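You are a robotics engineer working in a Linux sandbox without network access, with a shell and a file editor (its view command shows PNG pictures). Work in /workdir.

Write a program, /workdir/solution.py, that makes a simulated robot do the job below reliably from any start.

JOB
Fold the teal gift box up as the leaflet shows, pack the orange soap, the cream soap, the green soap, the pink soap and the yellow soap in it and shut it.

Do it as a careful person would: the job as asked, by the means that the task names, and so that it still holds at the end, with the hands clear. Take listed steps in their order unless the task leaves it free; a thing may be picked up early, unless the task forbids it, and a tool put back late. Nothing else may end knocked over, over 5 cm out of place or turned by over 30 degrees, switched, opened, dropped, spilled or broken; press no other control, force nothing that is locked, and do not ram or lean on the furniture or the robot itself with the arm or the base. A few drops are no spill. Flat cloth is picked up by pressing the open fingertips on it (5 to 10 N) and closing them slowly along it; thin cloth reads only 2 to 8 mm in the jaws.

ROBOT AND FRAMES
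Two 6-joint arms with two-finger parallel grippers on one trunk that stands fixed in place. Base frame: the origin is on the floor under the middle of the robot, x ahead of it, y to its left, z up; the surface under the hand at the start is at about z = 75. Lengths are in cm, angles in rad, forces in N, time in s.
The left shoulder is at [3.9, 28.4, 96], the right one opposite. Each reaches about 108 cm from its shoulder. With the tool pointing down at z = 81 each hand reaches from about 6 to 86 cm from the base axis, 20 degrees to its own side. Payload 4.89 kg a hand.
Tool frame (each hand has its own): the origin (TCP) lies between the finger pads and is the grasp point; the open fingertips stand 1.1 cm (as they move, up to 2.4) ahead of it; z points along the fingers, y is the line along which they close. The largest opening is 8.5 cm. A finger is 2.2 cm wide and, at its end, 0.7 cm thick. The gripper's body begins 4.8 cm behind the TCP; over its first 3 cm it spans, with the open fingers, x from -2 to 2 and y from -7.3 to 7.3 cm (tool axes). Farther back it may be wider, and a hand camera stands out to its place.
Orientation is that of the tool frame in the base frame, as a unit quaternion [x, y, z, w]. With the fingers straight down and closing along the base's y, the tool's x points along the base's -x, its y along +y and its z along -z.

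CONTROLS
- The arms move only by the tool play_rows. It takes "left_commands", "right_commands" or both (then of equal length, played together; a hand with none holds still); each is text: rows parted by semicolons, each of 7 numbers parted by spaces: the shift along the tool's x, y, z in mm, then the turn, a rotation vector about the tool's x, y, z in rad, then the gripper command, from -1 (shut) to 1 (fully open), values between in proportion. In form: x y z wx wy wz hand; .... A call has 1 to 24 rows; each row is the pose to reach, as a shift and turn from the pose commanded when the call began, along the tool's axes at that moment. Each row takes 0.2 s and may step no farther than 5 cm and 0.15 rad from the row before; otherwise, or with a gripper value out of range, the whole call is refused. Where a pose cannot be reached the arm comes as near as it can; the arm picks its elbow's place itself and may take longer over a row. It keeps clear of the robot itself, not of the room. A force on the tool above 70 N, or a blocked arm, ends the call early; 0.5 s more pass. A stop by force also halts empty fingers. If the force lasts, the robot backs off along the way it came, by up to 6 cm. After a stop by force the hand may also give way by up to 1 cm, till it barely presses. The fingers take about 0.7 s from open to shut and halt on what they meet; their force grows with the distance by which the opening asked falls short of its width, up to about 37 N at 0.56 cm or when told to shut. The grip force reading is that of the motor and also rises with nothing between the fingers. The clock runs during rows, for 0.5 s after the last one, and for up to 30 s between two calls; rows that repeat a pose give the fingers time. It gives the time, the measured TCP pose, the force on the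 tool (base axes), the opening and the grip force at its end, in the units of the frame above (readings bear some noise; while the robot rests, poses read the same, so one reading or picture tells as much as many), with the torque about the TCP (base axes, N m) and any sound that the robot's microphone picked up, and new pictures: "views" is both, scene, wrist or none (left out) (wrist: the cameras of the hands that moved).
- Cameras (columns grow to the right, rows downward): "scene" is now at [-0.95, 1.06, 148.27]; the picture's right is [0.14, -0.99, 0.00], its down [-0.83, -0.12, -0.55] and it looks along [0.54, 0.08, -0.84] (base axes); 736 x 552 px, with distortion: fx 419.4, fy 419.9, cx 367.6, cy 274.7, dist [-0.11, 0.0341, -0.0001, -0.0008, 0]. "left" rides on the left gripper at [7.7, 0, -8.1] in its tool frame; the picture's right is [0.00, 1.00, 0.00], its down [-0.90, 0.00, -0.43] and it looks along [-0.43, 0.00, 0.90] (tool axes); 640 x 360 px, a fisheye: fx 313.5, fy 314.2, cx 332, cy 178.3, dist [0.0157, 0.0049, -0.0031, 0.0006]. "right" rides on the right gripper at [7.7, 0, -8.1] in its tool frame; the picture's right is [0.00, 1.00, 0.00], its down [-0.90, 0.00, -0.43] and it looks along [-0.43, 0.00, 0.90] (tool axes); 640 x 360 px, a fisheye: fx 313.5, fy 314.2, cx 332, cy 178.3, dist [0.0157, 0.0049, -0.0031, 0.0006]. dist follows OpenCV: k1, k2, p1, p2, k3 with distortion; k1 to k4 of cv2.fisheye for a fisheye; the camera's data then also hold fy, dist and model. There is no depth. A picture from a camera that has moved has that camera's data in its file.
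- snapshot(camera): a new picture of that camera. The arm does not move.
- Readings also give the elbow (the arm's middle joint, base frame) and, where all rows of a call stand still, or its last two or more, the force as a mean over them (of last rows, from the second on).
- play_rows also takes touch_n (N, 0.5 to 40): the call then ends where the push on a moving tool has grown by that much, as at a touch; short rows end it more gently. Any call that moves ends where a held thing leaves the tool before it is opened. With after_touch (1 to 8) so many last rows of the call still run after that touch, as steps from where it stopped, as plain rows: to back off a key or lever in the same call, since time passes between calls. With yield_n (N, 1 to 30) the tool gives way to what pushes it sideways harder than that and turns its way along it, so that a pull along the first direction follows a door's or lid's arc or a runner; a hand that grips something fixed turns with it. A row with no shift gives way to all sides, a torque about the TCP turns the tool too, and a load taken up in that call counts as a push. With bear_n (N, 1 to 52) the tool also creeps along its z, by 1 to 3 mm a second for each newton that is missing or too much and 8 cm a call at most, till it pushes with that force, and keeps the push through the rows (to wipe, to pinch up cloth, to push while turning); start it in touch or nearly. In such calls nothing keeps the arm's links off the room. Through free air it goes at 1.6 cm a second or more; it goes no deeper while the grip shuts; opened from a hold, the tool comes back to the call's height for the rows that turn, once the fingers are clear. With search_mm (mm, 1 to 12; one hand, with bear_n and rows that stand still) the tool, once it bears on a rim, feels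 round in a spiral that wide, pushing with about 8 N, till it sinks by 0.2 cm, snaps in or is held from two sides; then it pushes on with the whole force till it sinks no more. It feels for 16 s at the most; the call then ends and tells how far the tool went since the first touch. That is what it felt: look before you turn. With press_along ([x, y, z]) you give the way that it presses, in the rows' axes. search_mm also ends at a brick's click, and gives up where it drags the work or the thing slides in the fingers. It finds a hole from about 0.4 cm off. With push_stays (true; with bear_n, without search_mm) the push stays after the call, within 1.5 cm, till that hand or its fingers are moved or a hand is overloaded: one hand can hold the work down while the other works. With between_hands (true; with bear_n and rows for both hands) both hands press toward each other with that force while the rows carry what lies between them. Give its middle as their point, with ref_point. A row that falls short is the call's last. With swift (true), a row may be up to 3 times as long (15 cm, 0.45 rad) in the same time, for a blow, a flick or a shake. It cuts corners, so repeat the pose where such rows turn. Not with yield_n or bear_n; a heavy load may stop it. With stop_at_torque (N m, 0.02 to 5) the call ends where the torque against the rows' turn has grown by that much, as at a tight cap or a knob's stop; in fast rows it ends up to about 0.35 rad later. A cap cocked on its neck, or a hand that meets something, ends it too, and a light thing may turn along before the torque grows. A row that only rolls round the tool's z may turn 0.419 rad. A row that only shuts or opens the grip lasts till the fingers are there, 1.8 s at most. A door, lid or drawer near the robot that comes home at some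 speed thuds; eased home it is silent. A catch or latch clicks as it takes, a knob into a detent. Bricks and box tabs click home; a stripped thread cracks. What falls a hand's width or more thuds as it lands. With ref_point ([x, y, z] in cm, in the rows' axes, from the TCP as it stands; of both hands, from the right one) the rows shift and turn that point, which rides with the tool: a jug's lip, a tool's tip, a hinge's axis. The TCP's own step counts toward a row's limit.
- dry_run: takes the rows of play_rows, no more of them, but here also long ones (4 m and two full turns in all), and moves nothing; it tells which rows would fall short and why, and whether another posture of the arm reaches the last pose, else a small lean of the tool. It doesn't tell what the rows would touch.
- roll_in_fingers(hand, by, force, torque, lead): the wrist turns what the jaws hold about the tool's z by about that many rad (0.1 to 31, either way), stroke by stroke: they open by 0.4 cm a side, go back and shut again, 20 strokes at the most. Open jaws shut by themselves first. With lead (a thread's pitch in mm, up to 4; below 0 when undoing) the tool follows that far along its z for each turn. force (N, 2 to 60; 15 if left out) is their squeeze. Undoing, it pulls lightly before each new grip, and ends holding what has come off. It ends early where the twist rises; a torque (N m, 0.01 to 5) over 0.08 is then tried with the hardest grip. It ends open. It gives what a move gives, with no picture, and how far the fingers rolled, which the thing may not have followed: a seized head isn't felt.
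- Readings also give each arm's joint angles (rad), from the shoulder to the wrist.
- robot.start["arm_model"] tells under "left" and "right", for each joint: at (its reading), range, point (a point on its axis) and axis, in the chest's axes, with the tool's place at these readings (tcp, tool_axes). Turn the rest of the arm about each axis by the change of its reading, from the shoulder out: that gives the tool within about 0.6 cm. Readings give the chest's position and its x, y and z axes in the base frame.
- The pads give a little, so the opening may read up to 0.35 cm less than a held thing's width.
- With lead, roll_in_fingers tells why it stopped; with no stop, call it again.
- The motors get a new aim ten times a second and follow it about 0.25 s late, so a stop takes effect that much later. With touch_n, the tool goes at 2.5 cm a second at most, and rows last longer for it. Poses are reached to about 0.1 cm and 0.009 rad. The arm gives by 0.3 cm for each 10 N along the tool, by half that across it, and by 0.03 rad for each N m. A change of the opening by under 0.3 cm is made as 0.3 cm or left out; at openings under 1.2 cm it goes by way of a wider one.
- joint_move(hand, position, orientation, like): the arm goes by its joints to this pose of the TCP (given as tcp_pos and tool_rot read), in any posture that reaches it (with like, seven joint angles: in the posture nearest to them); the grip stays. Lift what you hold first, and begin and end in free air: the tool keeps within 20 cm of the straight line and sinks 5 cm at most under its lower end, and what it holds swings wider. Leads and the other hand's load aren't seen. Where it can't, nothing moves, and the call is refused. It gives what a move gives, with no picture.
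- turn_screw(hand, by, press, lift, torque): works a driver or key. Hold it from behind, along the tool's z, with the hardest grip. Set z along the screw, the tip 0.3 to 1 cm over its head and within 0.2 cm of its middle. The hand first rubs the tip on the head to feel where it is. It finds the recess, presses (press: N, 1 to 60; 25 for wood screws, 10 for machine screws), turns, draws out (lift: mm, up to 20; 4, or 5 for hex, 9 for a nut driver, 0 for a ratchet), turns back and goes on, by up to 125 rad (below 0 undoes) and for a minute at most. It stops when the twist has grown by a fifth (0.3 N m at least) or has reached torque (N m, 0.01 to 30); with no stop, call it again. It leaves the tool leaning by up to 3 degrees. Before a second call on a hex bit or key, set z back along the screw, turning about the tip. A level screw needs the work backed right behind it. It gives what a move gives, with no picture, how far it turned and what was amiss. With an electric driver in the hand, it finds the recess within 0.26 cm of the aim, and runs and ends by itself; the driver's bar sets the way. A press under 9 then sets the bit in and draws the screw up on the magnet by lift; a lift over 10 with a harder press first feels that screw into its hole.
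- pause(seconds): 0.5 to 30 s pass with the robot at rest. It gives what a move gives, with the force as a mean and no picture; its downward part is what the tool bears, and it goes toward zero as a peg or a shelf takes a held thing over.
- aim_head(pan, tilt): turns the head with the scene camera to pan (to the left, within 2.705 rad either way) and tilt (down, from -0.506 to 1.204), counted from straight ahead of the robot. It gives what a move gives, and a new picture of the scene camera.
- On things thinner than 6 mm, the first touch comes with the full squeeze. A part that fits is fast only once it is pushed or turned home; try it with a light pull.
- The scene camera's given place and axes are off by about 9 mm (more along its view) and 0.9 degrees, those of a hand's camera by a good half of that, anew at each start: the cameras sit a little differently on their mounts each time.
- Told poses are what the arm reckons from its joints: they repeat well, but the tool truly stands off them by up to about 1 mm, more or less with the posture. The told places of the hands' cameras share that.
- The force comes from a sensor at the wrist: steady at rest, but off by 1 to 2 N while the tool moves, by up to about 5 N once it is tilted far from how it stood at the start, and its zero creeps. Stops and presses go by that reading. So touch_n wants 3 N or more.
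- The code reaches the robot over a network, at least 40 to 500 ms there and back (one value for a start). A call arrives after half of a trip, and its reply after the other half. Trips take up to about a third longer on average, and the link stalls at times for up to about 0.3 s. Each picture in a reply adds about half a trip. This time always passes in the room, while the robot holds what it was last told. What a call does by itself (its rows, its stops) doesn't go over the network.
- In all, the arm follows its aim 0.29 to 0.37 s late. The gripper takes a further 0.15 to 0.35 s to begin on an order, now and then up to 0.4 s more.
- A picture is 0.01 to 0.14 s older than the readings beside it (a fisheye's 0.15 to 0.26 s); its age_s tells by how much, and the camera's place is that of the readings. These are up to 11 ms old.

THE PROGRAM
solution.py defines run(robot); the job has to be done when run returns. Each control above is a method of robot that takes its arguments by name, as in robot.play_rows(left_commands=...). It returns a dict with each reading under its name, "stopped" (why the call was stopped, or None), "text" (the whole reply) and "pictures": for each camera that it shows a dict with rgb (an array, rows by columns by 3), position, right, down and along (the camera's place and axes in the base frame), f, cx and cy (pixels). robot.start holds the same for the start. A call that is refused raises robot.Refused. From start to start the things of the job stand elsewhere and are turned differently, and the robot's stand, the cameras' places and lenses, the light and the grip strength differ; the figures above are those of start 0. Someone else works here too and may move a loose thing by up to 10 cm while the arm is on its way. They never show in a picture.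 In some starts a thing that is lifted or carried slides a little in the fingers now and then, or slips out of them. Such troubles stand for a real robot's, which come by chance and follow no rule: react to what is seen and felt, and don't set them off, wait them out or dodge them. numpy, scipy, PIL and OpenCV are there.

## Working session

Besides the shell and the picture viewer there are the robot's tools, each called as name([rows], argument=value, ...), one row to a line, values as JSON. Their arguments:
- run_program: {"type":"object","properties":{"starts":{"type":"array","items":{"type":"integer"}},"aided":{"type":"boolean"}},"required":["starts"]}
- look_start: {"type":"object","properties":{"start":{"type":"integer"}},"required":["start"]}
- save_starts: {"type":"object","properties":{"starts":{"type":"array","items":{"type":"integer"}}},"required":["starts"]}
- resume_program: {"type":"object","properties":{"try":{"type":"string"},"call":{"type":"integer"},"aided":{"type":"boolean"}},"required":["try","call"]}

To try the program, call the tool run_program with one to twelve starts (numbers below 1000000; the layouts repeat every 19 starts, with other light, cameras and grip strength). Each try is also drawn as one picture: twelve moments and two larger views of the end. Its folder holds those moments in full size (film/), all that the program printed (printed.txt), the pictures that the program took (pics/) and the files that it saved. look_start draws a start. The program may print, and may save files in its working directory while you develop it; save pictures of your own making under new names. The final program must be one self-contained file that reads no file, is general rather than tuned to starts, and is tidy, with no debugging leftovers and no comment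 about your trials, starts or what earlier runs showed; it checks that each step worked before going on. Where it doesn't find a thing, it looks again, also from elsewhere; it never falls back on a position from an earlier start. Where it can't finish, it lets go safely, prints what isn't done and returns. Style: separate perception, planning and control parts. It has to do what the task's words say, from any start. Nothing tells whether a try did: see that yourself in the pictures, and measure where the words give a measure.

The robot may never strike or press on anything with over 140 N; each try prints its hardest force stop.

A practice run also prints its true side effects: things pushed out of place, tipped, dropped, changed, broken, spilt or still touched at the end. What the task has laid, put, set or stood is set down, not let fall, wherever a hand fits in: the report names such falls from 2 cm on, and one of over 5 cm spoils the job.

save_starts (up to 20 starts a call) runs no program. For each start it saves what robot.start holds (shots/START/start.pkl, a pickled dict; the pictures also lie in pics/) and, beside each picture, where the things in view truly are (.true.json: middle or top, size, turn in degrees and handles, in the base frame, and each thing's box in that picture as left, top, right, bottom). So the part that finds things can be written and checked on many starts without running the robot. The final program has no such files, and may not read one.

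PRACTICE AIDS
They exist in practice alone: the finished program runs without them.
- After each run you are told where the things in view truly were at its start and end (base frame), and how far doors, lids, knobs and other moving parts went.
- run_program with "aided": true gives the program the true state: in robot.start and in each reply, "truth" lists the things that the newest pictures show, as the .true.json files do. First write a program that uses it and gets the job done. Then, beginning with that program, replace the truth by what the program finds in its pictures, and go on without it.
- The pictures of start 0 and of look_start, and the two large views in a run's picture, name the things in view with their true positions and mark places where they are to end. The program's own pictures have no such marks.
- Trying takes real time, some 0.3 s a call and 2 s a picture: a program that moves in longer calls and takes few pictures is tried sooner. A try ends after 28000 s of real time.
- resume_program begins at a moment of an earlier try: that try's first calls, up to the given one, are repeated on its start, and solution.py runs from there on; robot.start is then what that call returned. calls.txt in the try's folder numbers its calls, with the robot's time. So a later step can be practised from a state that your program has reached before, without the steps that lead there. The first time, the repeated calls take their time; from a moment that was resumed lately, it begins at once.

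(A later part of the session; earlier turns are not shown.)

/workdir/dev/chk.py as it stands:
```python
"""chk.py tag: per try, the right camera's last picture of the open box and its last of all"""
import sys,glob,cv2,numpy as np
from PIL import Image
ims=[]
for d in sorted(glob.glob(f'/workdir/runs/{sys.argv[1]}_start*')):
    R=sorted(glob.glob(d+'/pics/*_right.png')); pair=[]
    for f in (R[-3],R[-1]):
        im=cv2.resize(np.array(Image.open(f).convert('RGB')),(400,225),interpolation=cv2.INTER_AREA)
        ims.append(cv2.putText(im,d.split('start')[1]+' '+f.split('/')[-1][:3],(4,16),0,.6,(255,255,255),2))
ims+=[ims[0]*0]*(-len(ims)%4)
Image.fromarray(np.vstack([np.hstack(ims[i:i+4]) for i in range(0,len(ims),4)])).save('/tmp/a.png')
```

run_program(starts=[95,96,97,98,99,100,101,102,103,104,105,106])

```text
start 95: the program ran to its end; ended at 1086 s after 414 calls; force stops 0; side effects: none; picture: runs/071_start95/film.png
truly, at the start (base frame, cm): teal gift box middle [44.2, 20.7, 75.1], turned 11.0 degrees; orange soap middle [43.0, -23.6, 76.8], turned -16.0 degrees; teal gift box inside top [44.2, 20.8, 75.3], turned 11.0 degrees; cream soap middle [53.8, -23.1, 76.8], turned -23.0 degrees; green soap middle [45.6, -16.0, 76.8], turned -21.0 degrees; pink soap middle [56.4, -15.5, 76.8], turned -14.0 degrees; yellow soap middle [48.2, -8.5, 76.8], turned -18.0 degrees; clothes peg jaw middle [62.1, -52.8, 86.0], turned to -0.0 degrees (shut 0.0, open 18.0); clothes peg middle [63.2, -52.8, 86.0], turned -89.0 degrees; clothes peg middle [59.3, -52.9, 86.0], turned -91.0 degrees; clothes peg jaw middle [58.3, -53.0, 86.0], turned to -0.0 degrees (shut 0.0, open 18.0); clothes peg middle [54.9, -52.9, 86.0], turned -92.0 degrees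; clothes peg jaw middle [53.8, -52.9, 86.0], turned to -0.0 degrees (shut 0.0, open 18.0); clothes peg middle [51.1, -52.9, 86.0], turned -89.0 degrees; clothes peg jaw middle [50.0, -52.9, 86.0], turned to -0.0 degrees (shut 0.0, open 18.0); teal gift box right front ear middle [59.0, 12.6, 75.1], turned to -0.0 degrees (shut 90.0, open 0.0)
truly, at the end (base frame, cm): teal gift box inside top [44.7, 21.3, 75.3], turned -105.0 degrees; teal gift box right lid wing middle [42.0, 11.4, 77.8], turned to 87.8 degrees (shut 90.0, open 0.0); teal gift box right side middle [41.7, 11.1, 77.6], turned to 89.8 degrees (shut 90.0, open 0.0); teal gift box left side middle [47.4, 31.6, 77.6], turned to 89.5 degrees (shut 90.0, open 0.0); teal gift box left lid wing middle [47.5, 31.2, 77.8], turned to 87.7 degrees (shut 90.0, open 0.0); teal gift box lid middle [45.0, 21.2, 79.6], turned to 92.0 degrees (shut 90.0, open 0.0); teal gift box wall top middle [37.0, 23.4, 80.0], turned to 87.6 degrees (shut 90.0, open 0.0); teal gift box front wall middle [36.7, 23.5, 77.6], turned to 89.4 degrees (shut 90.0, open 0.0); teal gift box inner wall middle [37.4, 23.3, 77.6], turned to 91.6 degrees (shut 90.0, open 0.0); teal gift box lid flap middle [37.7, 23.2, 77.3], turned to 88.3 degrees (shut 90.0, open 0.0); teal gift box back wall middle [52.4, 19.2, 77.6], turned to 90.5 degrees (shut 90.0, open 0.0); soap board middle [50.3, -17.6, 75.4], turned -19.0 degrees; gift box leaflet middle [76.7, 52.5, 88.3], turned -80.0 degrees
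truly, parts that move: clothes peg jaw turns from 0 (shut) to 18 (open) degrees: -0 at the start, -0 to -0 on the way, -0 at the end; clothes peg jaw turns from 0 (shut) to 18 (open) degrees: -0 at the start, -0 to -0 on the way, -0 at the end; clothes peg jaw turns from 0 (shut) to 18 (open) degrees: -0 at the start, -0 to -0 on the way, -0 at the end; clothes peg jaw turns from 0 (shut) to 18 (open) degrees: -0 at the start, -0 to -0 on the way, -0 at the end; teal gift box right front ear turns from 90 (shut) to 0 (open) degrees: -0 at the start, -27.9 to 150.6 on the way, 89.6 at the end; teal gift box front wall turns from 90 (shut) to 0 (open) degrees: -0 at the start, -0 to 90.6 on the way, 89.4 at the end; clothes peg jaw turns from 0 (shut) to 18 (open) degrees: -0 at the start, -0 to -0 on the way, -0 at the end; clothes peg jaw turns from 0 (shut) to 18 (open) degrees: -0 at the start, -0 to -0 on the way, -0 at the end
Trying again: stopped in row 4 (right hand): the held thing left the tool; the commanded pose is now the measured one
The box is folded, packed and shut.

start 96: the program ran to its end; ended at 969 s after 387 calls; force stops 0; side effects: none; picture: runs/071_start96/film.png
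truly, at the start (base frame, cm): teal gift box middle [53.2, 6.0, 75.1], turned -110.0 degrees; orange soap middle [53.0, -18.6, 76.8], turned -99.0 degrees; teal gift box inside top [53.4, 6.0, 75.3], turned -110.0 degrees; cream soap middle [54.8, -29.2, 76.8], turned -106.0 degrees; green soap middle [60.8, -20.3, 76.8], turned -104.0 degrees; pink soap middle [62.6, -30.9, 76.8], turned -97.0 degrees; yellow soap middle [68.6, -22.0, 76.8], turned -101.0 degrees; clothes peg jaw middle [55.0, -52.9, 86.0], turned to -0.0 degrees (shut 0.0, open 18.0); clothes peg middle [56.1, -52.9, 86.0], turned -89.0 degrees; clothes peg jaw middle [58.9, -52.9, 86.0], turned to -0.0 degrees (shut 0.0, open 18.0); clothes peg middle [59.9, -52.9, 86.0], turned -92.0 degrees; clothes peg jaw middle [63.3, -52.9, 86.0], turned to -0.0 degrees (shut 0.0, open 18.0); clothes peg middle [64.4, -52.9, 86.0], turned -91.0 degrees; clothes peg jaw middle [67.2, -52.8, 86.0], turned to -0.0 degrees (shut 0.0, open 18.0); clothes peg middle [68.2, -52.7, 86.0], turned -89.0 degrees; teal gift box left side middle [57.7, 18.3, 75.1], turned to 0.0 degrees (shut 90.0, open 0.0)
truly, at the end (base frame, cm): teal gift box inside top [46.1, 12.2, 75.3], turned -101.0 degrees; teal gift box right lid wing middle [44.3, 2.1, 77.8], turned to 87.7 degrees (shut 90.0, open 0.0); teal gift box right side middle [43.9, 1.8, 77.6], turned to 89.4 degrees (shut 90.0, open 0.0); teal gift box left side middle [47.9, 22.7, 77.6], turned to 89.5 degrees (shut 90.0, open 0.0); teal gift box left lid wing middle [48.1, 22.3, 77.8], turned to 87.8 degrees (shut 90.0, open 0.0); teal gift box wall top middle [38.2, 13.7, 80.0], turned to 81.8 degrees (shut 90.0, open 0.0); teal gift box lid middle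 [46.4, 12.2, 79.6], turned to 92.0 degrees (shut 90.0, open 0.0); teal gift box inner wall middle [38.6, 13.6, 77.7], turned to 97.2 degrees (shut 90.0, open 0.0); teal gift box front wall middle [37.9, 13.8, 77.6], turned to 89.5 degrees (shut 90.0, open 0.0); teal gift box lid flap middle [38.9, 13.6, 77.3], turned to 88.3 degrees (shut 90.0, open 0.0); teal gift box back wall middle [53.9, 10.7, 77.6], turned to 90.5 degrees (shut 90.0, open 0.0); soap board middle [59.8, -25.2, 75.4], turned -102.0 degrees; gift box leaflet middle [70.8, 54.9, 88.3], turned -88.0 degrees
truly, parts that move: clothes peg jaw turns from 0 (shut) to 18 (open) degrees: -0 at the start, -0 to -0 on the way, -0 at the end; clothes peg jaw turns from 0 (shut) to 18 (open) degrees: -0 at the start, -0 to -0 on the way, -0 at the end; clothes peg jaw turns from 0 (shut) to 18 (open) degrees: -0 at the start, -0 to -0 on the way, -0 at the end; clothes peg jaw turns from 0 (shut) to 18 (open) degrees: -0 at the start, -0 to -0 on the way, -0 at the end; teal gift box left side turns from 90 (shut) to 0 (open) degrees: 0 at the start, 0 to 146.5 on the way, 89.5 at the end; clothes peg jaw turns from 0 (shut) to 18 (open) degrees: -0 at the start, -0 to -0 on the way, -0 at the end; clothes peg jaw turns from 0 (shut) to 18 (open) degrees: -0 at the start, -0 to -0 on the way, -0 at the end; teal gift box back wall turns from 90 (shut) to 0 (open) degrees: -0 at the start, -1 to 90.6 on the way, 90.5 at the end
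The box is folded, packed and shut.

start 97: the program ran to its end; ended at 1156 s after 426 calls; force stops 0; side effects: none; picture: runs/071_start97/film.png
truly, at the start (base frame, cm): teal gift box middle [53.9, 23.8, 75.1], turned -124.0 degrees; orange soap middle [45.1, -6.1, 76.8], turned 180.0 degrees; teal gift box inside top [54.0, 23.7, 75.3], turned -124.0 degrees; cream soap middle [34.9, -9.5, 76.8], turned 173.0 degrees; green soap middle [44.7, -14.1, 76.8], turned 175.0 degrees; pink soap middle [34.4, -17.5, 76.8], turned -178.0 degrees; yellow soap middle [44.2, -22.1, 76.8], turned 178.0 degrees; clothes peg middle [59.3, -42.9, 86.0], turned -91.0 degrees; clothes peg jaw middle [62.1, -42.8, 86.0], turned to -0.0 degrees (shut 0.0, open 18.0); clothes peg jaw middle [58.3, -43.0, 86.0], turned to -0.0 degrees (shut 0.0, open 18.0); clothes peg middle [63.2, -42.8, 86.0], turned -89.0 degrees; clothes peg middle [54.9, -42.9, 86.0], turned -92.0 degrees; clothes peg jaw middle [53.8, -42.9, 86.0], turned to -0.0 degrees (shut 0.0, open 18.0); clothes peg middle [51.1, -42.9, 86.0], turned -89.0 degrees; clothes peg jaw middle [50.0, -42.9, 86.0], turned to -0.0 degrees (shut 0.0, open 18.0); clothes peg jaw middle [63.3, -51.6, 86.0], turned to -0.0 degrees (shut 0.0, open 18.0)
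truly, at the end (base frame, cm): teal gift box inside top [41.6, 18.2, 75.3], turned -101.0 degrees; teal gift box right lid wing middle [39.6, 8.1, 77.8], turned to 87.8 degrees (shut 90.0, open 0.0); teal gift box right side middle [39.3, 7.8, 77.6], turned to 89.8 degrees (shut 90.0, open 0.0); teal gift box left side middle [43.5, 28.7, 77.6], turned to 89.5 degrees (shut 90.0, open 0.0); teal gift box left lid wing middle [43.7, 28.2, 77.8], turned to 87.8 degrees (shut 90.0, open 0.0); teal gift box lid middle [41.9, 18.1, 79.6], turned to 92.1 degrees (shut 90.0, open 0.0); teal gift box wall top middle [33.7, 19.7, 79.9], turned to 91.7 degrees (shut 90.0, open 0.0); teal gift box front wall middle [33.4, 19.8, 77.6], turned to 89.4 degrees (shut 90.0, open 0.0); teal gift box inner wall middle [34.1, 19.7, 77.6], turned to 87.5 degrees (shut 90.0, open 0.0); teal gift box lid flap middle [34.4, 19.6, 77.3], turned to 88.2 degrees (shut 90.0, open 0.0); teal gift box back wall middle [49.4, 16.6, 77.6], turned to 90.4 degrees (shut 90.0, open 0.0); soap board middle [39.7, -13.8, 75.4], turned 177.0 degrees
truly, parts that move: clothes peg jaw turns from 0 (shut) to 18 (open) degrees: -0 at the start, -0 to -0 on the way, -0 at the end; clothes peg jaw turns from 0 (shut) to 18 (open) degrees: -0 at the start, -0 to -0 on the way, -0 at the end; clothes peg jaw turns from 0 (shut) to 18 (open) degrees: -0 at the start, -0 to -0 on the way, -0 at the end; clothes peg jaw turns from 0 (shut) to 18 (open) degrees: -0 at the start, -0 to -0 on the way, -0 at the end; clothes peg jaw turns from 0 (shut) to 18 (open) degrees: -0 at the start, -0 to -0 on the way, -0 at the end; clothes peg jaw turns from 0 (shut) to 18 (open) degrees: -0 at the start, -0 to -0 on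 the way, -0 at the end; clothes peg jaw turns from 0 (shut) to 18 (open) degrees: -0 at the start, -0 to -0 on the way, -0 at the end; teal gift box back wall turns from 90 (shut) to 0 (open) degrees: -0 at the start, -0.5 to 90.6 on the way, 90.4 at the end
The box is folded, packed and shut.

start 98: the program ran to its end; ended at 1039 s after 423 calls; force stops 0; side effects: none; picture: runs/071_start98/film.png
truly, at the start (base frame, cm): teal gift box middle [36.9, 13.6, 75.1], turned -82.0 degrees; orange soap middle [40.9, -17.4, 76.8], turned -54.0 degrees; teal gift box inside top [37.1, 13.6, 75.3], turned -82.0 degrees; cream soap middle [49.8, -23.6, 76.8], turned -61.0 degrees; green soap middle [47.6, -13.0, 76.8], turned -59.0 degrees; pink soap middle [56.5, -19.2, 76.8], turned -52.0 degrees; yellow soap middle [54.3, -8.6, 76.8], turned -56.0 degrees; clothes peg middle [58.2, -42.8, 86.0], turned -89.0 degrees; clothes peg jaw middle [57.1, -42.8, 86.0], turned to -0.0 degrees (shut 0.0, open 18.0); clothes peg middle [54.3, -42.9, 86.0], turned -91.0 degrees; clothes peg jaw middle [53.3, -43.0, 86.0], turned to -0.0 degrees (shut 0.0, open 18.0); clothes peg middle [59.4, -51.7, 86.0], turned -98.0 degrees; clothes peg jaw middle [58.3, -51.6, 86.0], turned to -0.0 degrees (shut 0.0, open 18.0); clothes peg middle [49.9, -42.9, 86.0], turned -92.0 degrees; clothes peg middle [55.7, -51.9, 86.0], turned -81.0 degrees; clothes peg jaw middle [54.7, -52.1, 86.0], turned to -0.0 degrees (shut 0.0, open 18.0)
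truly, at the end (base frame, cm): teal gift box inside top [43.0, 16.5, 75.3], turned -95.0 degrees; teal gift box right lid wing middle [42.1, 6.3, 77.8], turned to 87.8 degrees (shut 90.0, open 0.0); teal gift box right side middle [41.8, 5.9, 77.6], turned to 89.5 degrees (shut 90.0, open 0.0); teal gift box left side middle [43.8, 27.1, 77.6], turned to 89.6 degrees (shut 90.0, open 0.0); teal gift box left lid wing middle [44.1, 26.7, 77.8], turned to 87.8 degrees (shut 90.0, open 0.0); teal gift box wall top middle [35.0, 17.3, 80.0], turned to 90.4 degrees (shut 90.0, open 0.0); teal gift box lid middle [43.3, 16.5, 79.6], turned to 92.9 degrees (shut 90.0, open 0.0); teal gift box front wall middle [34.7, 17.3, 77.6], turned to 89.4 degrees (shut 90.0, open 0.0); teal gift box inner wall middle [35.4, 17.2, 77.6], turned to 88.7 degrees (shut 90.0, open 0.0); teal gift box lid flap middle [35.7, 17.2, 77.3], turned to 87.2 degrees (shut 90.0, open 0.0); teal gift box back wall middle [50.9, 15.8, 77.6], turned to 89.6 degrees (shut 90.0, open 0.0); soap board middle [50.4, -17.2, 75.4], turned -57.0 degrees; gift box leaflet middle [68.0, 57.7, 88.3], turned -100.0 degrees
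truly, parts that move: clothes peg jaw turns from 0 (shut) to 18 (open) degrees: -0 at the start, -0 to -0 on the way, -0 at the end; clothes peg jaw turns from 0 (shut) to 18 (open) degrees: -0 at the start, -0 to -0 on the way, -0 at the end; clothes peg jaw turns from 0 (shut) to 18 (open) degrees: -0 at the start, -0 to -0 on the way, -0 at the end; clothes peg jaw turns from 0 (shut) to 18 (open) degrees: -0 at the start, -0 to -0 on the way, -0 at the end; clothes peg jaw turns from 0 (shut) to 18 (open) degrees: -0 at the start, -0 to -0 on the way, -0 at the end; clothes peg jaw turns from 0 (shut) to 18 (open) degrees: -0 at the start, -0 to -0 on the way, -0 at the end; clothes peg jaw turns from 0 (shut) to 18 (open) degrees: -0 at the start, -0 to -0 on the way, -0 at the end; clothes peg jaw turns from 0 (shut) to 18 (open) degrees: -0 at the start, -0 to -0 on the way, -0 at the end
The box is folded, packed and shut.

start 99: the program ran to its end; ended at 918 s after 392 calls; force stops 0; side effects: none; picture: runs/071_start99/film.png
truly, at the start (base frame, cm): teal gift box middle [47.3, 5.0, 75.1], turned -92.0 degrees; orange soap middle [43.2, -36.1, 76.8], turned 4.0 degrees; teal gift box inside top [47.4, 4.9, 75.3], turned -92.0 degrees; cream soap middle [53.1, -32.0, 76.8], turned -3.0 degrees; green soap middle [43.1, -28.1, 76.8], turned -1.0 degrees; pink soap middle [53.0, -24.0, 76.8], turned 6.0 degrees; yellow soap middle [43.0, -20.1, 76.8], turned 2.0 degrees; clothes peg jaw middle [55.0, -57.9, 86.0], turned to -0.0 degrees (shut 0.0, open 18.0); clothes peg middle [56.1, -57.9, 86.0], turned -89.0 degrees; clothes peg jaw middle [58.9, -57.9, 86.0], turned to -0.0 degrees (shut 0.0, open 18.0); clothes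 peg middle [59.9, -57.9, 86.0], turned -92.0 degrees; clothes peg jaw middle [63.3, -57.9, 86.0], turned to -0.0 degrees (shut 0.0, open 18.0); clothes peg middle [64.4, -57.9, 86.0], turned -91.0 degrees; clothes peg jaw middle [53.8, -66.9, 86.0], turned to -0.0 degrees (shut 0.0, open 18.0); clothes peg middle [54.9, -66.8, 86.0], turned -85.0 degrees; clothes peg jaw middle [58.2, -66.5, 86.0], turned to -0.0 degrees (shut 0.0, open 18.0)
truly, at the end (base frame, cm): teal gift box inside top [44.9, 2.9, 75.3], turned -90.0 degrees; teal gift box right lid wing middle [44.9, -7.4, 77.8], turned to 87.8 degrees (shut 90.0, open 0.0); teal gift box right side middle [44.6, -7.8, 77.6], turned to 89.7 degrees (shut 90.0, open 0.0); teal gift box left side middle [44.8, 13.6, 77.6], turned to 89.5 degrees (shut 90.0, open 0.0); teal gift box left lid wing middle [45.0, 13.2, 77.8], turned to 87.8 degrees (shut 90.0, open 0.0); teal gift box wall top middle [36.8, 2.9, 80.0], turned to 90.0 degrees (shut 90.0, open 0.0); teal gift box lid middle [45.2, 2.9, 79.6], turned to 92.0 degrees (shut 90.0, open 0.0); teal gift box front wall middle [36.5, 2.9, 77.6], turned to 89.4 degrees (shut 90.0, open 0.0); teal gift box inner wall middle [37.2, 2.9, 77.6], turned to 89.2 degrees (shut 90.0, open 0.0); teal gift box lid flap middle [37.6, 2.9, 77.3], turned to 88.3 degrees (shut 90.0, open 0.0); teal gift box back wall middle [52.8, 2.8, 77.6], turned to 90.5 degrees (shut 90.0, open 0.0); soap board middle [48.1, -28.1, 75.4], turned 1.0 degrees
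truly, parts that move: clothes peg jaw turns from 0 (shut) to 18 (open) degrees: -0 at the start, -0 to -0 on the way, -0 at the end; clothes peg jaw turns from 0 (shut) to 18 (open) degrees: -0 at the start, -0 to -0 on the way, -0 at the end; clothes peg jaw turns from 0 (shut) to 18 (open) degrees: -0 at the start, -0 to -0 on the way, -0 at the end; clothes peg jaw turns from 0 (shut) to 18 (open) degrees: -0 at the start, -0 to -0 on the way, -0 at the end; clothes peg jaw turns from 0 (shut) to 18 (open) degrees: -0 at the start, -0 to -0 on the way, -0 at the end; teal gift box back wall turns from 90 (shut) to 0 (open) degrees: -0 at the start, -0.2 to 90.6 on the way, 90.5 at the end; teal gift box right back ear turns from 90 (shut) to 0 (open) degrees: 0 at the start, -27.9 to 154.2 on the way, 91.8 at the end; teal gift box lid turns from 90 (shut) to 0 (open) degrees: 0 at the start, -3 to 92 on the way, 92 at the end
The box is folded, packed and shut.

start 100: the program ran to its end; ended at 1058 s after 418 calls; force stops 0; side effects: none; picture: runs/071_start100/film.png
truly, at the start (base frame, cm): teal gift box middle [51.8, 30.5, 75.1], turned -8.0 degrees; orange soap middle [62.4, -10.7, 76.8], turned 180.0 degrees; teal gift box inside top [51.8, 30.7, 75.3], turned -8.0 degrees; cream soap middle [52.2, -14.1, 76.8], turned 173.0 degrees; green soap middle [62.0, -18.7, 76.8], turned 175.0 degrees; pink soap middle [51.8, -22.1, 76.8], turned -178.0 degrees; yellow soap middle [61.5, -26.7, 76.8], turned 178.0 degrees; teal gift box right side middle [64.7, 28.7, 75.1], turned to 0.0 degrees (shut 90.0, open 0.0); clothes peg middle [68.2, -47.8, 86.0], turned -89.0 degrees; clothes peg jaw middle [67.1, -47.8, 86.0],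 turned to -0.0 degrees (shut 0.0, open 18.0); clothes peg middle [64.3, -47.9, 86.0], turned -91.0 degrees; teal gift box right back ear middle [66.1, 39.1, 75.1], turned to 0.0 degrees (shut 90.0, open 0.0); clothes peg jaw middle [63.3, -48.0, 86.0], turned to -0.0 degrees (shut 0.0, open 18.0); teal gift box right front ear middle [63.2, 18.0, 75.1], turned to -0.0 degrees (shut 90.0, open 0.0); clothes peg middle [59.9, -47.9, 86.0], turned -92.0 degrees; clothes peg jaw middle [58.8, -47.9, 86.0], turned to -0.0 degrees (shut 0.0, open 18.0)
truly, at the end (base frame, cm): teal gift box inside top [48.0, 24.0, 75.3], turned -110.0 degrees; teal gift box right lid wing middle [44.6, 14.3, 77.8], turned to 87.7 degrees (shut 90.0, open 0.0); teal gift box right side middle [44.2, 14.0, 77.6], turned to 89.4 degrees (shut 90.0, open 0.0); teal gift box left side middle [51.5, 34.1, 77.6], turned to 89.6 degrees (shut 90.0, open 0.0); teal gift box left lid wing middle [51.6, 33.7, 77.8], turned to 87.8 degrees (shut 90.0, open 0.0); teal gift box wall top middle [40.5, 26.7, 80.0], turned to 90.4 degrees (shut 90.0, open 0.0); teal gift box lid middle [48.3, 23.9, 79.6], turned to 92.0 degrees (shut 90.0, open 0.0); teal gift box front wall middle [40.2, 26.8, 77.6], turned to 89.4 degrees (shut 90.0, open 0.0); teal gift box inner wall middle [40.8, 26.6, 77.6], turned to 88.7 degrees (shut 90.0, open 0.0); teal gift box lid flap middle [41.1, 26.5, 77.3], turned to 88.3 degrees (shut 90.0, open 0.0); teal gift box back wall middle [55.5, 21.3, 77.6], turned to 90.5 degrees (shut 90.0, open 0.0); soap board middle [57.0, -18.4, 75.4], turned 177.0 degrees; gift box leaflet middle [81.6, 48.5, 88.3], turned -78.0 degrees
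truly, parts that move: teal gift box right side turns from 90 (shut) to 0 (open) degrees: 0 at the start, 0 to 144.3 on the way, 89.4 at the end; clothes peg jaw turns from 0 (shut) to 18 (open) degrees: -0 at the start, -0 to -0 on the way, -0 at the end; teal gift box right back ear turns from 90 (shut) to 0 (open) degrees: 0 at the start, -22.9 to 149.1 on the way, 90 at the end; clothes peg jaw turns from 0 (shut) to 18 (open) degrees: -0 at the start, -0 to -0 on the way, -0 at the end; teal gift box right front ear turns from 90 (shut) to 0 (open) degrees: -0 at the start, -23 to 148.7 on the way, 89.6 at the end; clothes peg jaw turns from 0 (shut) to 18 (open) degrees: -0 at the start, -0 to -0 on the way, -0 at the end; teal gift box front wall turns from 90 (shut) to 0 (open) degrees: -0 at the start, -0 to 90.7 on the way, 89.4 at the end; teal gift box left side turns from 90 (shut) to 0 (open) degrees: 0 at the start, 0 to 146.7 on the way, 89.6 at the end
Trying again: stopped in row 4 (right hand): the held thing left the tool; the commanded pose is now the measured one
The box is folded, packed and shut.

start 101: the program ran to its end; ended at 1009 s after 385 calls; force stops 0; side effects: none; picture: runs/071_start101/film.png
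truly, at the start (base frame, cm): teal gift box middle [47.8, 18.1, 75.1], turned -105.0 degrees; orange soap middle [37.9, -8.5, 76.8], turned -112.0 degrees; teal gift box inside top [47.9, 18.1, 75.3], turned -105.0 degrees; cream soap middle [37.4, -19.3, 76.8], turned -119.0 degrees; green soap middle [45.1, -11.8, 76.8], turned -117.0 degrees; pink soap middle [44.6, -22.6, 76.8], turned -110.0 degrees; yellow soap middle [52.4, -15.1, 76.8], turned -114.0 degrees; clothes peg middle [63.2, -42.7, 86.0], turned -89.0 degrees; clothes peg jaw middle [62.2, -42.8, 86.0], turned to -0.0 degrees (shut 0.0, open 18.0); clothes peg middle [59.4, -42.9, 86.0], turned -91.0 degrees; clothes peg jaw middle [58.3, -42.9, 86.0], turned to -0.0 degrees (shut 0.0, open 18.0); teal gift box back wall middle [58.0, 15.5, 75.1], turned to -0.0 degrees (shut 90.0, open 0.0); clothes peg middle [54.9, -42.9, 86.0], turned -92.0 degrees; clothes peg jaw middle [53.9, -42.9, 86.0], turned to -0.0 degrees (shut 0.0, open 18.0); teal gift box right back ear middle [54.6, 2.9, 75.1], turned to 0.0 degrees (shut 90.0, open 0.0); clothes peg middle [51.1, -42.9, 86.0], turned -89.0 degrees
truly, at the end (base frame, cm): teal gift box inside top [40.1, 15.2, 75.3], turned -96.0 degrees; teal gift box right lid wing middle [39.1, 5.0, 77.8], turned to 87.8 degrees (shut 90.0, open 0.0); teal gift box right side middle [38.9, 4.6, 77.6], turned to 89.5 degrees (shut 90.0, open 0.0); teal gift box left side middle [41.0, 25.9, 77.6], turned to 89.4 degrees (shut 90.0, open 0.0); teal gift box left lid wing middle [41.2, 25.5, 77.8], turned to 87.7 degrees (shut 90.0, open 0.0); teal gift box wall top middle [32.1, 16.0, 80.0], turned to 82.0 degrees (shut 90.0, open 0.0); teal gift box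 lid middle [40.4, 15.2, 79.6], turned to 92.1 degrees (shut 90.0, open 0.0); teal gift box inner wall middle [32.5, 16.0, 77.7], turned to 97.0 degrees (shut 90.0, open 0.0); teal gift box front wall middle [31.8, 16.1, 77.6], turned to 89.5 degrees (shut 90.0, open 0.0); teal gift box lid flap middle [32.8, 16.0, 77.3], turned to 88.1 degrees (shut 90.0, open 0.0); teal gift box back wall middle [48.0, 14.5, 77.6], turned to 90.3 degrees (shut 90.0, open 0.0); soap board middle [43.1, -16.4, 75.4], turned -115.0 degrees
truly, parts that move: clothes peg jaw turns from 0 (shut) to 18 (open) degrees: -0 at the start, -0 to -0 on the way, -0 at the end; clothes peg jaw turns from 0 (shut) to 18 (open) degrees: -0 at the start, -0 to -0 on the way, -0 at the end; teal gift box back wall turns from 90 (shut) to 0 (open) degrees: -0 at the start, -0.5 to 90.6 on the way, 90.3 at the end; clothes peg jaw turns from 0 (shut) to 18 (open) degrees: -0 at the start, -0 to -0 on the way, -0 at the end; teal gift box right back ear turns from 90 (shut) to 0 (open) degrees: 0 at the start, -27.9 to 154.3 on the way, 91.4 at the end; teal gift box right side turns from 90 (shut) to 0 (open) degrees: 0 at the start, 0 to 146.5 on the way, 89.5 at the end; clothes peg jaw turns from 0 (shut) to 18 (open) degrees: -0 at the start, -0 to -0 on the way, -0 at the end; clothes peg jaw turns from 0 (shut) to 18 (open) degrees: -0 at the start, -0 to -0 on the way, -0 at the end
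The box is folded, packed and shut.

start 102: the program ran to its end; ended at 963 s after 388 calls; force stops 0; side effects: none; picture: runs/071_start102/film.png
truly, at the start (base frame, cm): teal gift box middle [48.8, 6.1, 75.1], turned -81.0 degrees; orange soap middle [43.3, -37.9, 76.8], turned -21.0 degrees; teal gift box inside top [48.9, 6.1, 75.3], turned -81.0 degrees; cream soap middle [54.0, -38.2, 76.8], turned -28.0 degrees; green soap middle [46.5, -30.5, 76.8], turned -26.0 degrees; pink soap middle [57.2, -30.9, 76.8], turned -19.0 degrees; yellow soap middle [49.6, -23.2, 76.8], turned -23.0 degrees; clothes peg jaw middle [57.2, -57.8, 86.0], turned to -0.0 degrees (shut 0.0, open 18.0); clothes peg middle [58.2, -57.8, 86.0], turned -89.0 degrees; clothes peg middle [54.4, -57.9, 86.0], turned -91.0 degrees; clothes peg jaw middle [53.3, -57.9, 86.0], turned to -0.0 degrees (shut 0.0, open 18.0); clothes peg middle [49.9, -57.9, 86.0], turned -92.0 degrees; clothes peg jaw middle [48.9, -57.9, 86.0], turned to -0.0 degrees (shut 0.0, open 18.0); clothes peg middle [46.1, -57.9, 86.0], turned -89.0 degrees; clothes peg jaw middle [45.0, -57.9, 86.0], turned to -0.0 degrees (shut 0.0, open 18.0); clothes peg jaw middle [58.3, -66.6, 86.0], turned to -0.0 degrees (shut 0.0, open 18.0)
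truly, at the end (base frame, cm): teal gift box inside top [35.6, 4.5, 75.3], turned -90.0 degrees; teal gift box right lid wing middle [35.6, -5.7, 77.8], turned to 87.8 degrees (shut 90.0, open 0.0); teal gift box right side middle [35.3, -6.1, 77.6], turned to 89.5 degrees (shut 90.0, open 0.0); teal gift box left side middle [35.4, 15.2, 77.6], turned to 89.7 degrees (shut 90.0, open 0.0); teal gift box left lid wing middle [35.7, 14.8, 77.8], turned to 87.8 degrees (shut 90.0, open 0.0); teal gift box wall top middle [27.5, 4.6, 80.0], turned to 89.4 degrees (shut 90.0, open 0.0); teal gift box lid middle [35.9, 4.5, 79.6], turned to 93.0 degrees (shut 90.0, open 0.0); teal gift box front wall middle [27.2, 4.6, 77.6], turned to 89.4 degrees (shut 90.0, open 0.0); teal gift box inner wall middle [27.9, 4.6, 77.6], turned to 89.7 degrees (shut 90.0, open 0.0); teal gift box lid flap middle [28.3, 4.6, 77.3], turned to 87.1 degrees (shut 90.0, open 0.0); teal gift box back wall middle [43.6, 4.5, 77.6], turned to 89.5 degrees (shut 90.0, open 0.0); soap board middle [51.0, -32.5, 75.4], turned -24.0 degrees
truly, parts that move: clothes peg jaw turns from 0 (shut) to 18 (open) degrees: -0 at the start, -0 to -0 on the way, -0 at the end; clothes peg jaw turns from 0 (shut) to 18 (open) degrees: -0 at the start, -0 to -0 on the way, -0 at the end; clothes peg jaw turns from 0 (shut) to 18 (open) degrees: -0 at the start, -0 to -0 on the way, -0 at the end; clothes peg jaw turns from 0 (shut) to 18 (open) degrees: -0 at the start, -0 to -0 on the way, -0 at the end; clothes peg jaw turns from 0 (shut) to 18 (open) degrees: -0 at the start, -0 to -0 on the way, -0 at the end; clothes peg jaw turns from 0 (shut) to 18 (open) degrees: -0 at the start, -0 to -0 on the way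, -0 at the end; teal gift box back wall turns from 90 (shut) to 0 (open) degrees: -0 at the start, -0.5 to 90.5 on the way, 89.5 at the end; teal gift box left side turns from 90 (shut) to 0 (open) degrees: 0 at the start, 0 to 146.5 on the way, 89.7 at the end
The box is folded, packed and shut.

start 103: the program ran to its end; ended at 914 s after 390 calls; force stops 0; side effects: none; picture: runs/071_start103/film.png
truly, at the start (base frame, cm): teal gift box middle [40.8, 25.4, 75.1], turned -116.0 degrees; orange soap middle [40.4, -6.3, 76.8], turned -137.0 degrees; teal gift box inside top [41.0, 25.3, 75.3], turned -116.0 degrees; cream soap middle [35.4, -15.8, 76.8], turned -144.0 degrees; green soap middle [45.6, -12.4, 76.8], turned -142.0 degrees; pink soap middle [40.6, -21.9, 76.8], turned -135.0 degrees; yellow soap middle [50.8, -18.5, 76.8], turned -139.0 degrees; teal gift box left lid wing middle [64.9, 27.0, 75.1], turned to 0.0 degrees (shut 90.0, open 0.0); teal gift box left back ear middle [56.0, 32.5, 75.1], turned to 0.0 degrees (shut 90.0, open 0.0); clothes peg middle [51.1, -42.9, 86.0], turned -89.0 degrees; clothes peg jaw middle [53.8, -42.9, 86.0], turned to -0.0 degrees (shut 0.0, open 18.0); clothes peg jaw middle [50.0, -42.9, 86.0], turned to -0.0 degrees (shut 0.0, open 18.0); clothes peg middle [54.9, -42.9, 86.0], turned -92.0 degrees; teal gift box lid middle [59.3, 16.3, 75.1], turned to 0.0 degrees (shut 90.0, open 0.0); clothes peg jaw middle [58.3, -43.0, 86.0], turned to -0.0 degrees (shut 0.0, open 18.0); clothes peg middle [59.3, -42.9, 86.0], turned -91.0 degrees
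truly, at the end (base frame, cm): teal gift box inside top [40.1, 16.6, 75.3], turned -95.0 degrees; teal gift box right lid wing middle [39.3, 6.3, 77.8], turned to 87.8 degrees (shut 90.0, open 0.0); teal gift box right side middle [39.0, 5.9, 77.6], turned to 89.5 degrees (shut 90.0, open 0.0); teal gift box left side middle [40.8, 27.2, 77.6], turned to 89.5 degrees (shut 90.0, open 0.0); teal gift box left lid wing middle [41.0, 26.8, 77.8], turned to 87.8 degrees (shut 90.0, open 0.0); teal gift box wall top middle [32.1, 17.2, 80.0], turned to 88.2 degrees (shut 90.0, open 0.0); teal gift box lid middle [40.4, 16.5, 79.6], turned to 92.1 degrees (shut 90.0, open 0.0); teal gift box front wall middle [31.7, 17.2, 77.6], turned to 89.4 degrees (shut 90.0, open 0.0); teal gift box inner wall middle [32.4, 17.2, 77.6], turned to 91.0 degrees (shut 90.0, open 0.0); teal gift box lid flap middle [32.8, 17.1, 77.3], turned to 88.2 degrees (shut 90.0, open 0.0); teal gift box back wall middle [48.0, 15.9, 77.6], turned to 90.4 degrees (shut 90.0, open 0.0); soap board middle [41.8, -15.6, 75.4], turned -140.0 degrees
truly, parts that move: teal gift box left lid wing turns from 90 (shut) to 0 (open) degrees: 0 at the start, 0 to 95.3 on the way, 87.8 at the end; teal gift box left back ear turns from 90 (shut) to 0 (open) degrees: 0 at the start, -27.9 to 154.1 on the way, 90.7 at the end; clothes peg jaw turns from 0 (shut) to 18 (open) degrees: -0 at the start, -0 to -0 on the way, -0 at the end; clothes peg jaw turns from 0 (shut) to 18 (open) degrees: -0 at the start, -0 to -0 on the way, -0 at the end; teal gift box lid turns from 90 (shut) to 0 (open) degrees: 0 at the start, -3 to 92.1 on the way, 92.1 at the end; clothes peg jaw turns from 0 (shut) to 18 (open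) degrees: -0 at the start, -0 to -0 on the way, -0 at the end; teal gift box left side turns from 90 (shut) to 0 (open) degrees: 0 at the start, 0 to 146.5 on the way, 89.5 at the end; teal gift box back wall turns from 90 (shut) to 0 (open) degrees: -0 at the start, -0.5 to 90.4 on the way, 90.4 at the end
The box is folded, packed and shut.

start 104: the program ran to its end; ended at 902 s after 389 calls; force stops 0; side effects: none; picture: runs/071_start104/film.png
truly, at the start (base frame, cm): teal gift box middle [38.3, 15.4, 75.1], turned -92.0 degrees; orange soap middle [33.7, -27.9, 76.8], turned -5.0 degrees; teal gift box inside top [38.5, 15.4, 75.3], turned -92.0 degrees; cream soap middle [44.2, -25.3, 76.8], turned -12.0 degrees; green soap middle [34.8, -20.0, 76.8], turned -10.0 degrees; pink soap middle [45.3, -17.4, 76.8], turned -3.0 degrees; yellow soap middle [35.9, -12.0, 76.8], turned -7.0 degrees; teal gift box right lid wing middle [58.9, 2.7, 75.1], turned to 0.0 degrees (shut 90.0, open 0.0); teal gift box lid middle [58.9, 14.8, 75.1], turned to 0.0 degrees (shut 90.0, open 0.0); teal gift box lid flap middle [68.5, 14.5, 75.1], turned to 0.0 degrees (shut 90.0, open 0.0); clothes peg middle [58.2, -52.8, 86.0], turned -89.0 degrees; clothes peg jaw middle [57.2, -52.8, 86.0], turned to -0.0 degrees (shut 0.0, open 18.0); clothes peg middle [54.4, -52.9, 86.0], turned -91.0 degrees; clothes peg jaw middle [53.3, -52.9, 86.0], turned to -0.0 degrees (shut 0.0, open 18.0); clothes peg middle [49.9, -52.9, 86.0], turned -92.0 degrees; clothes peg jaw middle [48.9, -52.9, 86.0], turned to -0.0 degrees (shut 0.0, open 18.0)
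truly, at the end (base frame, cm): teal gift box inside top [37.2, 12.0, 75.3], turned -91.0 degrees; teal gift box right lid wing middle [37.1, 1.8, 77.8], turned to 87.7 degrees (shut 90.0, open 0.0); teal gift box right side middle [36.8, 1.4, 77.6], turned to 89.4 degrees (shut 90.0, open 0.0); teal gift box left side middle [37.2, 22.7, 77.6], turned to 89.5 degrees (shut 90.0, open 0.0); teal gift box left lid wing middle [37.4, 22.3, 77.8], turned to 87.8 degrees (shut 90.0, open 0.0); teal gift box wall top middle [29.1, 12.2, 80.0], turned to 81.9 degrees (shut 90.0, open 0.0); teal gift box lid middle [37.5, 12.0, 79.6], turned to 92.5 degrees (shut 90.0, open 0.0); teal gift box inner wall middle [29.5, 12.2, 77.7], turned to 97.2 degrees (shut 90.0, open 0.0); teal gift box front wall middle [28.8, 12.2, 77.6], turned to 89.5 degrees (shut 90.0, open 0.0); teal gift box lid flap middle [29.9, 12.2, 77.3], turned to 87.7 degrees (shut 90.0, open 0.0); teal gift box back wall middle [45.2, 11.9, 77.6], turned to 90.0 degrees (shut 90.0, open 0.0); soap board middle [39.8, -20.7, 75.4], turned -8.0 degrees
truly, parts that move: teal gift box right lid wing turns from 90 (shut) to 0 (open) degrees: 0 at the start, 0 to 94.6 on the way, 87.7 at the end; teal gift box lid turns from 90 (shut) to 0 (open) degrees: 0 at the start, -3 to 92.5 on the way, 92.5 at the end; teal gift box lid flap turns from 90 (shut) to 0 (open) degrees: 0 at the start, 0 to 142.3 on the way, 87.7 at the end; clothes peg jaw turns from 0 (shut) to 18 (open) degrees: -0 at the start, -0 to -0 on the way, -0 at the end; clothes peg jaw turns from 0 (shut) to 18 (open) degrees: -0 at the start, -0 to -0 on the way, -0 at the end; clothes peg jaw turns from 0 (shut) to 18 (open) degrees: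 -0 at the start, -0 to -0 on the way, -0 at the end; teal gift box right back ear turns from 90 (shut) to 0 (open) degrees: 0 at the start, -27.9 to 151.9 on the way, 89.6 at the end; teal gift box back wall turns from 90 (shut) to 0 (open) degrees: -0 at the start, -0.1 to 90.6 on the way, 90 at the end
Trying again: stopped in row 4 (right hand): the held thing left the tool; the commanded pose is now the measured one
The box is folded, packed and shut.

start 105: the program ran to its end; ended at 1033 s after 441 calls; force stops 0; side effects: none; picture: runs/071_start105/film.png
truly, at the start (base frame, cm): teal gift box middle [51.6, 21.7, 75.1], turned -99.0 degrees; orange soap middle [63.9, -16.5, 76.8], turned 83.0 degrees; teal gift box inside top [51.7, 21.7, 75.3], turned -99.0 degrees; cream soap middle [61.7, -6.0, 76.8], turned 76.0 degrees; green soap middle [56.1, -15.2, 76.8], turned 78.0 degrees; pink soap middle [53.9, -4.6, 76.8], turned 85.0 degrees; yellow soap middle [48.2, -13.8, 76.8], turned 81.0 degrees; clothes peg middle [68.2, -47.8, 86.0], turned -89.0 degrees; clothes peg jaw middle [67.1, -47.8, 86.0], turned to -0.0 degrees (shut 0.0, open 18.0); clothes peg middle [64.3, -47.9, 86.0], turned -91.0 degrees; clothes peg jaw middle [63.3, -48.0, 86.0], turned to -0.0 degrees (shut 0.0, open 18.0); clothes peg middle [59.9, -47.9, 86.0], turned -92.0 degrees; clothes peg jaw middle [58.8, -47.9, 86.0], turned to -0.0 degrees (shut 0.0, open 18.0); clothes peg middle [56.1, -47.9, 86.0], turned -89.0 degrees; clothes peg jaw middle [55.0, -47.9, 86.0], turned to -0.0 degrees (shut 0.0, open 18.0); teal gift box left back ear middle [64.0, 32.9, 75.1], turned to 0.0 degrees (shut 90.0, open 0.0)
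truly, at the end (base frame, cm): teal gift box inside top [41.9, 20.9, 75.3], turned -96.0 degrees; teal gift box right lid wing middle [40.9, 10.7, 77.8], turned to 87.8 degrees (shut 90.0, open 0.0); teal gift box right side middle [40.6, 10.4, 77.6], turned to 89.5 degrees (shut 90.0, open 0.0); teal gift box left side middle [42.9, 31.6, 77.6], turned to 89.4 degrees (shut 90.0, open 0.0); teal gift box left lid wing middle [43.1, 31.1, 77.8], turned to 87.7 degrees (shut 90.0, open 0.0); teal gift box wall top middle [33.9, 21.8, 80.0], turned to 90.0 degrees (shut 90.0, open 0.0); teal gift box lid middle [42.2, 20.9, 79.6], turned to 92.0 degrees (shut 90.0, open 0.0); teal gift box front wall middle [33.6, 21.9, 77.6], turned to 89.4 degrees (shut 90.0, open 0.0); teal gift box inner wall middle [34.3, 21.8, 77.6], turned to 89.2 degrees (shut 90.0, open 0.0); teal gift box lid flap middle [34.7, 21.7, 77.3], turned to 88.2 degrees (shut 90.0, open 0.0); teal gift box back wall middle [49.8, 20.1, 77.6], turned to 90.4 degrees (shut 90.0, open 0.0); soap board middle [56.9, -10.2, 75.4], turned 80.0 degrees; gift box leaflet middle [67.6, 57.6, 88.3], turned -92.0 degrees
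truly, parts that move: clothes peg jaw turns from 0 (shut) to 18 (open) degrees: -0 at the start, -0 to -0 on the way, -0 at the end; clothes peg jaw turns from 0 (shut) to 18 (open) degrees: -0 at the start, -0 to -0 on the way, -0 at the end; clothes peg jaw turns from 0 (shut) to 18 (open) degrees: -0 at the start, -0 to -0 on the way, -0 at the end; clothes peg jaw turns from 0 (shut) to 18 (open) degrees: -0 at the start, -0 to -0 on the way, -0 at the end; teal gift box left back ear turns from 90 (shut) to 0 (open) degrees: 0 at the start, -27.9 to 151.5 on the way, 90.1 at the end; teal gift box left side turns from 90 (shut) to 0 (open) degrees: 0 at the start, 0 to 146.4 on the way, 89.4 at the end; clothes peg jaw turns from 0 (shut) to 18 (open) degrees: -0 at the start, -0 to -0 on the way, -0 at the end; clothes peg jaw turns from 0 (shut) to 18 (open) degrees: -0 at the start, -0 to -0 on the way, -0 at the end
Trying again: stopped in row 10 (right hand): the held thing left the tool; the commanded pose is now the measured one
The box is folded, packed and shut.

start 106: the program ran to its end; ended at 979 s after 404 calls; force stops 0; side effects: none; picture: runs/071_start106/film.png
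truly, at the start (base frame, cm): teal gift box middle [43.7, 25.0, 75.1], turned -63.0 degrees; orange soap middle [56.4, -4.2, 76.8], turned 179.0 degrees; teal gift box inside top [43.9, 25.1, 75.3], turned -63.0 degrees; cream soap middle [46.2, -7.5, 76.8], turned 172.0 degrees; green soap middle [55.9, -12.2, 76.8], turned 174.0 degrees; pink soap middle [45.7, -15.5, 76.8], turned -179.0 degrees; yellow soap middle [55.4, -20.1, 76.8], turned 177.0 degrees; clothes peg middle [63.2, -42.8, 86.0], turned -89.0 degrees; clothes peg jaw middle [62.1, -42.8, 86.0], turned to -0.0 degrees (shut 0.0, open 18.0); teal gift box lid middle [62.2, 34.3, 75.1], turned to 0.0 degrees (shut 90.0, open 0.0); clothes peg middle [59.3, -42.9, 86.0], turned -91.0 degrees; teal gift box back wall middle [53.2, 29.8, 75.1], turned to -0.0 degrees (shut 90.0, open 0.0); clothes peg jaw middle [58.3, -43.0, 86.0], turned to -0.0 degrees (shut 0.0, open 18.0); clothes peg middle [54.9, -42.9, 86.0], turned -92.0 degrees; clothes peg jaw middle [53.8, -42.9, 86.0], turned to -0.0 degrees (shut 0.0, open 18.0); teal gift box right lid wing middle [67.9, 23.7, 75.1], turned to 0.0 degrees (shut 90.0, open 0.0)
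truly, at the end (base frame, cm): teal gift box inside top [46.4, 28.7, 75.3], turned -110.0 degrees; teal gift box right lid wing middle [42.9, 19.1, 77.8], turned to 87.7 degrees (shut 90.0, open 0.0); teal gift box right side middle [42.6, 18.8, 77.6], turned to 89.5 degrees (shut 90.0, open 0.0); teal gift box left side middle [50.0, 38.8, 77.6], turned to 89.5 degrees (shut 90.0, open 0.0); teal gift box left lid wing middle [50.1, 38.3, 77.8], turned to 87.8 degrees (shut 90.0, open 0.0); teal gift box wall top middle [38.9, 31.5, 80.0], turned to 80.0 degrees (shut 90.0, open 0.0); teal gift box lid middle [46.7, 28.6, 79.6], turned to 92.0 degrees (shut 90.0, open 0.0); teal gift box inner wall middle [39.3, 31.4, 77.7], turned to 99.0 degrees (shut 90.0, open 0.0); teal gift box front wall middle [38.6, 31.6, 77.6], turned to 89.5 degrees (shut 90.0, open 0.0); teal gift box lid flap middle [39.6, 31.3, 77.3], turned to 88.4 degrees (shut 90.0, open 0.0); teal gift box back wall middle [53.9, 26.0, 77.6], turned to 90.5 degrees (shut 90.0, open 0.0); soap board middle [50.9, -11.8, 75.4], turned 176.0 degrees; gift box leaflet middle [76.7, 62.9, 88.3], turned -75.0 degrees
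truly, parts that move: clothes peg jaw turns from 0 (shut) to 18 (open) degrees: -0 at the start, -0 to -0 on the way, -0 at the end; teal gift box lid turns from 90 (shut) to 0 (open) degrees: 0 at the start, -3 to 92 on the way, 92 at the end; teal gift box back wall turns from 90 (shut) to 0 (open) degrees: -0 at the start, -1 to 90.5 on the way, 90.5 at the end; clothes peg jaw turns from 0 (shut) to 18 (open) degrees: -0 at the start, -0 to -0 on the way, -0 at the end; clothes peg jaw turns from 0 (shut) to 18 (open) degrees: -0 at the start, -0 to -0 on the way, -0 at the end; teal gift box right lid wing turns from 90 (shut) to 0 (open) degrees: 0 at the start, 0 to 92.9 on the way, 87.7 at the end; teal gift box left back ear turns from 90 (shut) to 0 (open) degrees: 0 at the start, -27.9 to 152.5 on the way, 90.6 at the end; teal gift box left side turns from 90 (shut) to 0 (open) degrees: 0 at the start, 0 to 146.5 on the way, 89.5 at the end
Trying again: stopped in row 4 (right hand): the held thing left the tool; the commanded pose is now the measured one
Trying again: stopped in row 4 (right hand): the held thing left the tool; the commanded pose is now the measured one
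The box is folded, packed and shut.
```

```bash
cd /workdir/dev; python3 chk.py 071
```

```text
(no output)
```

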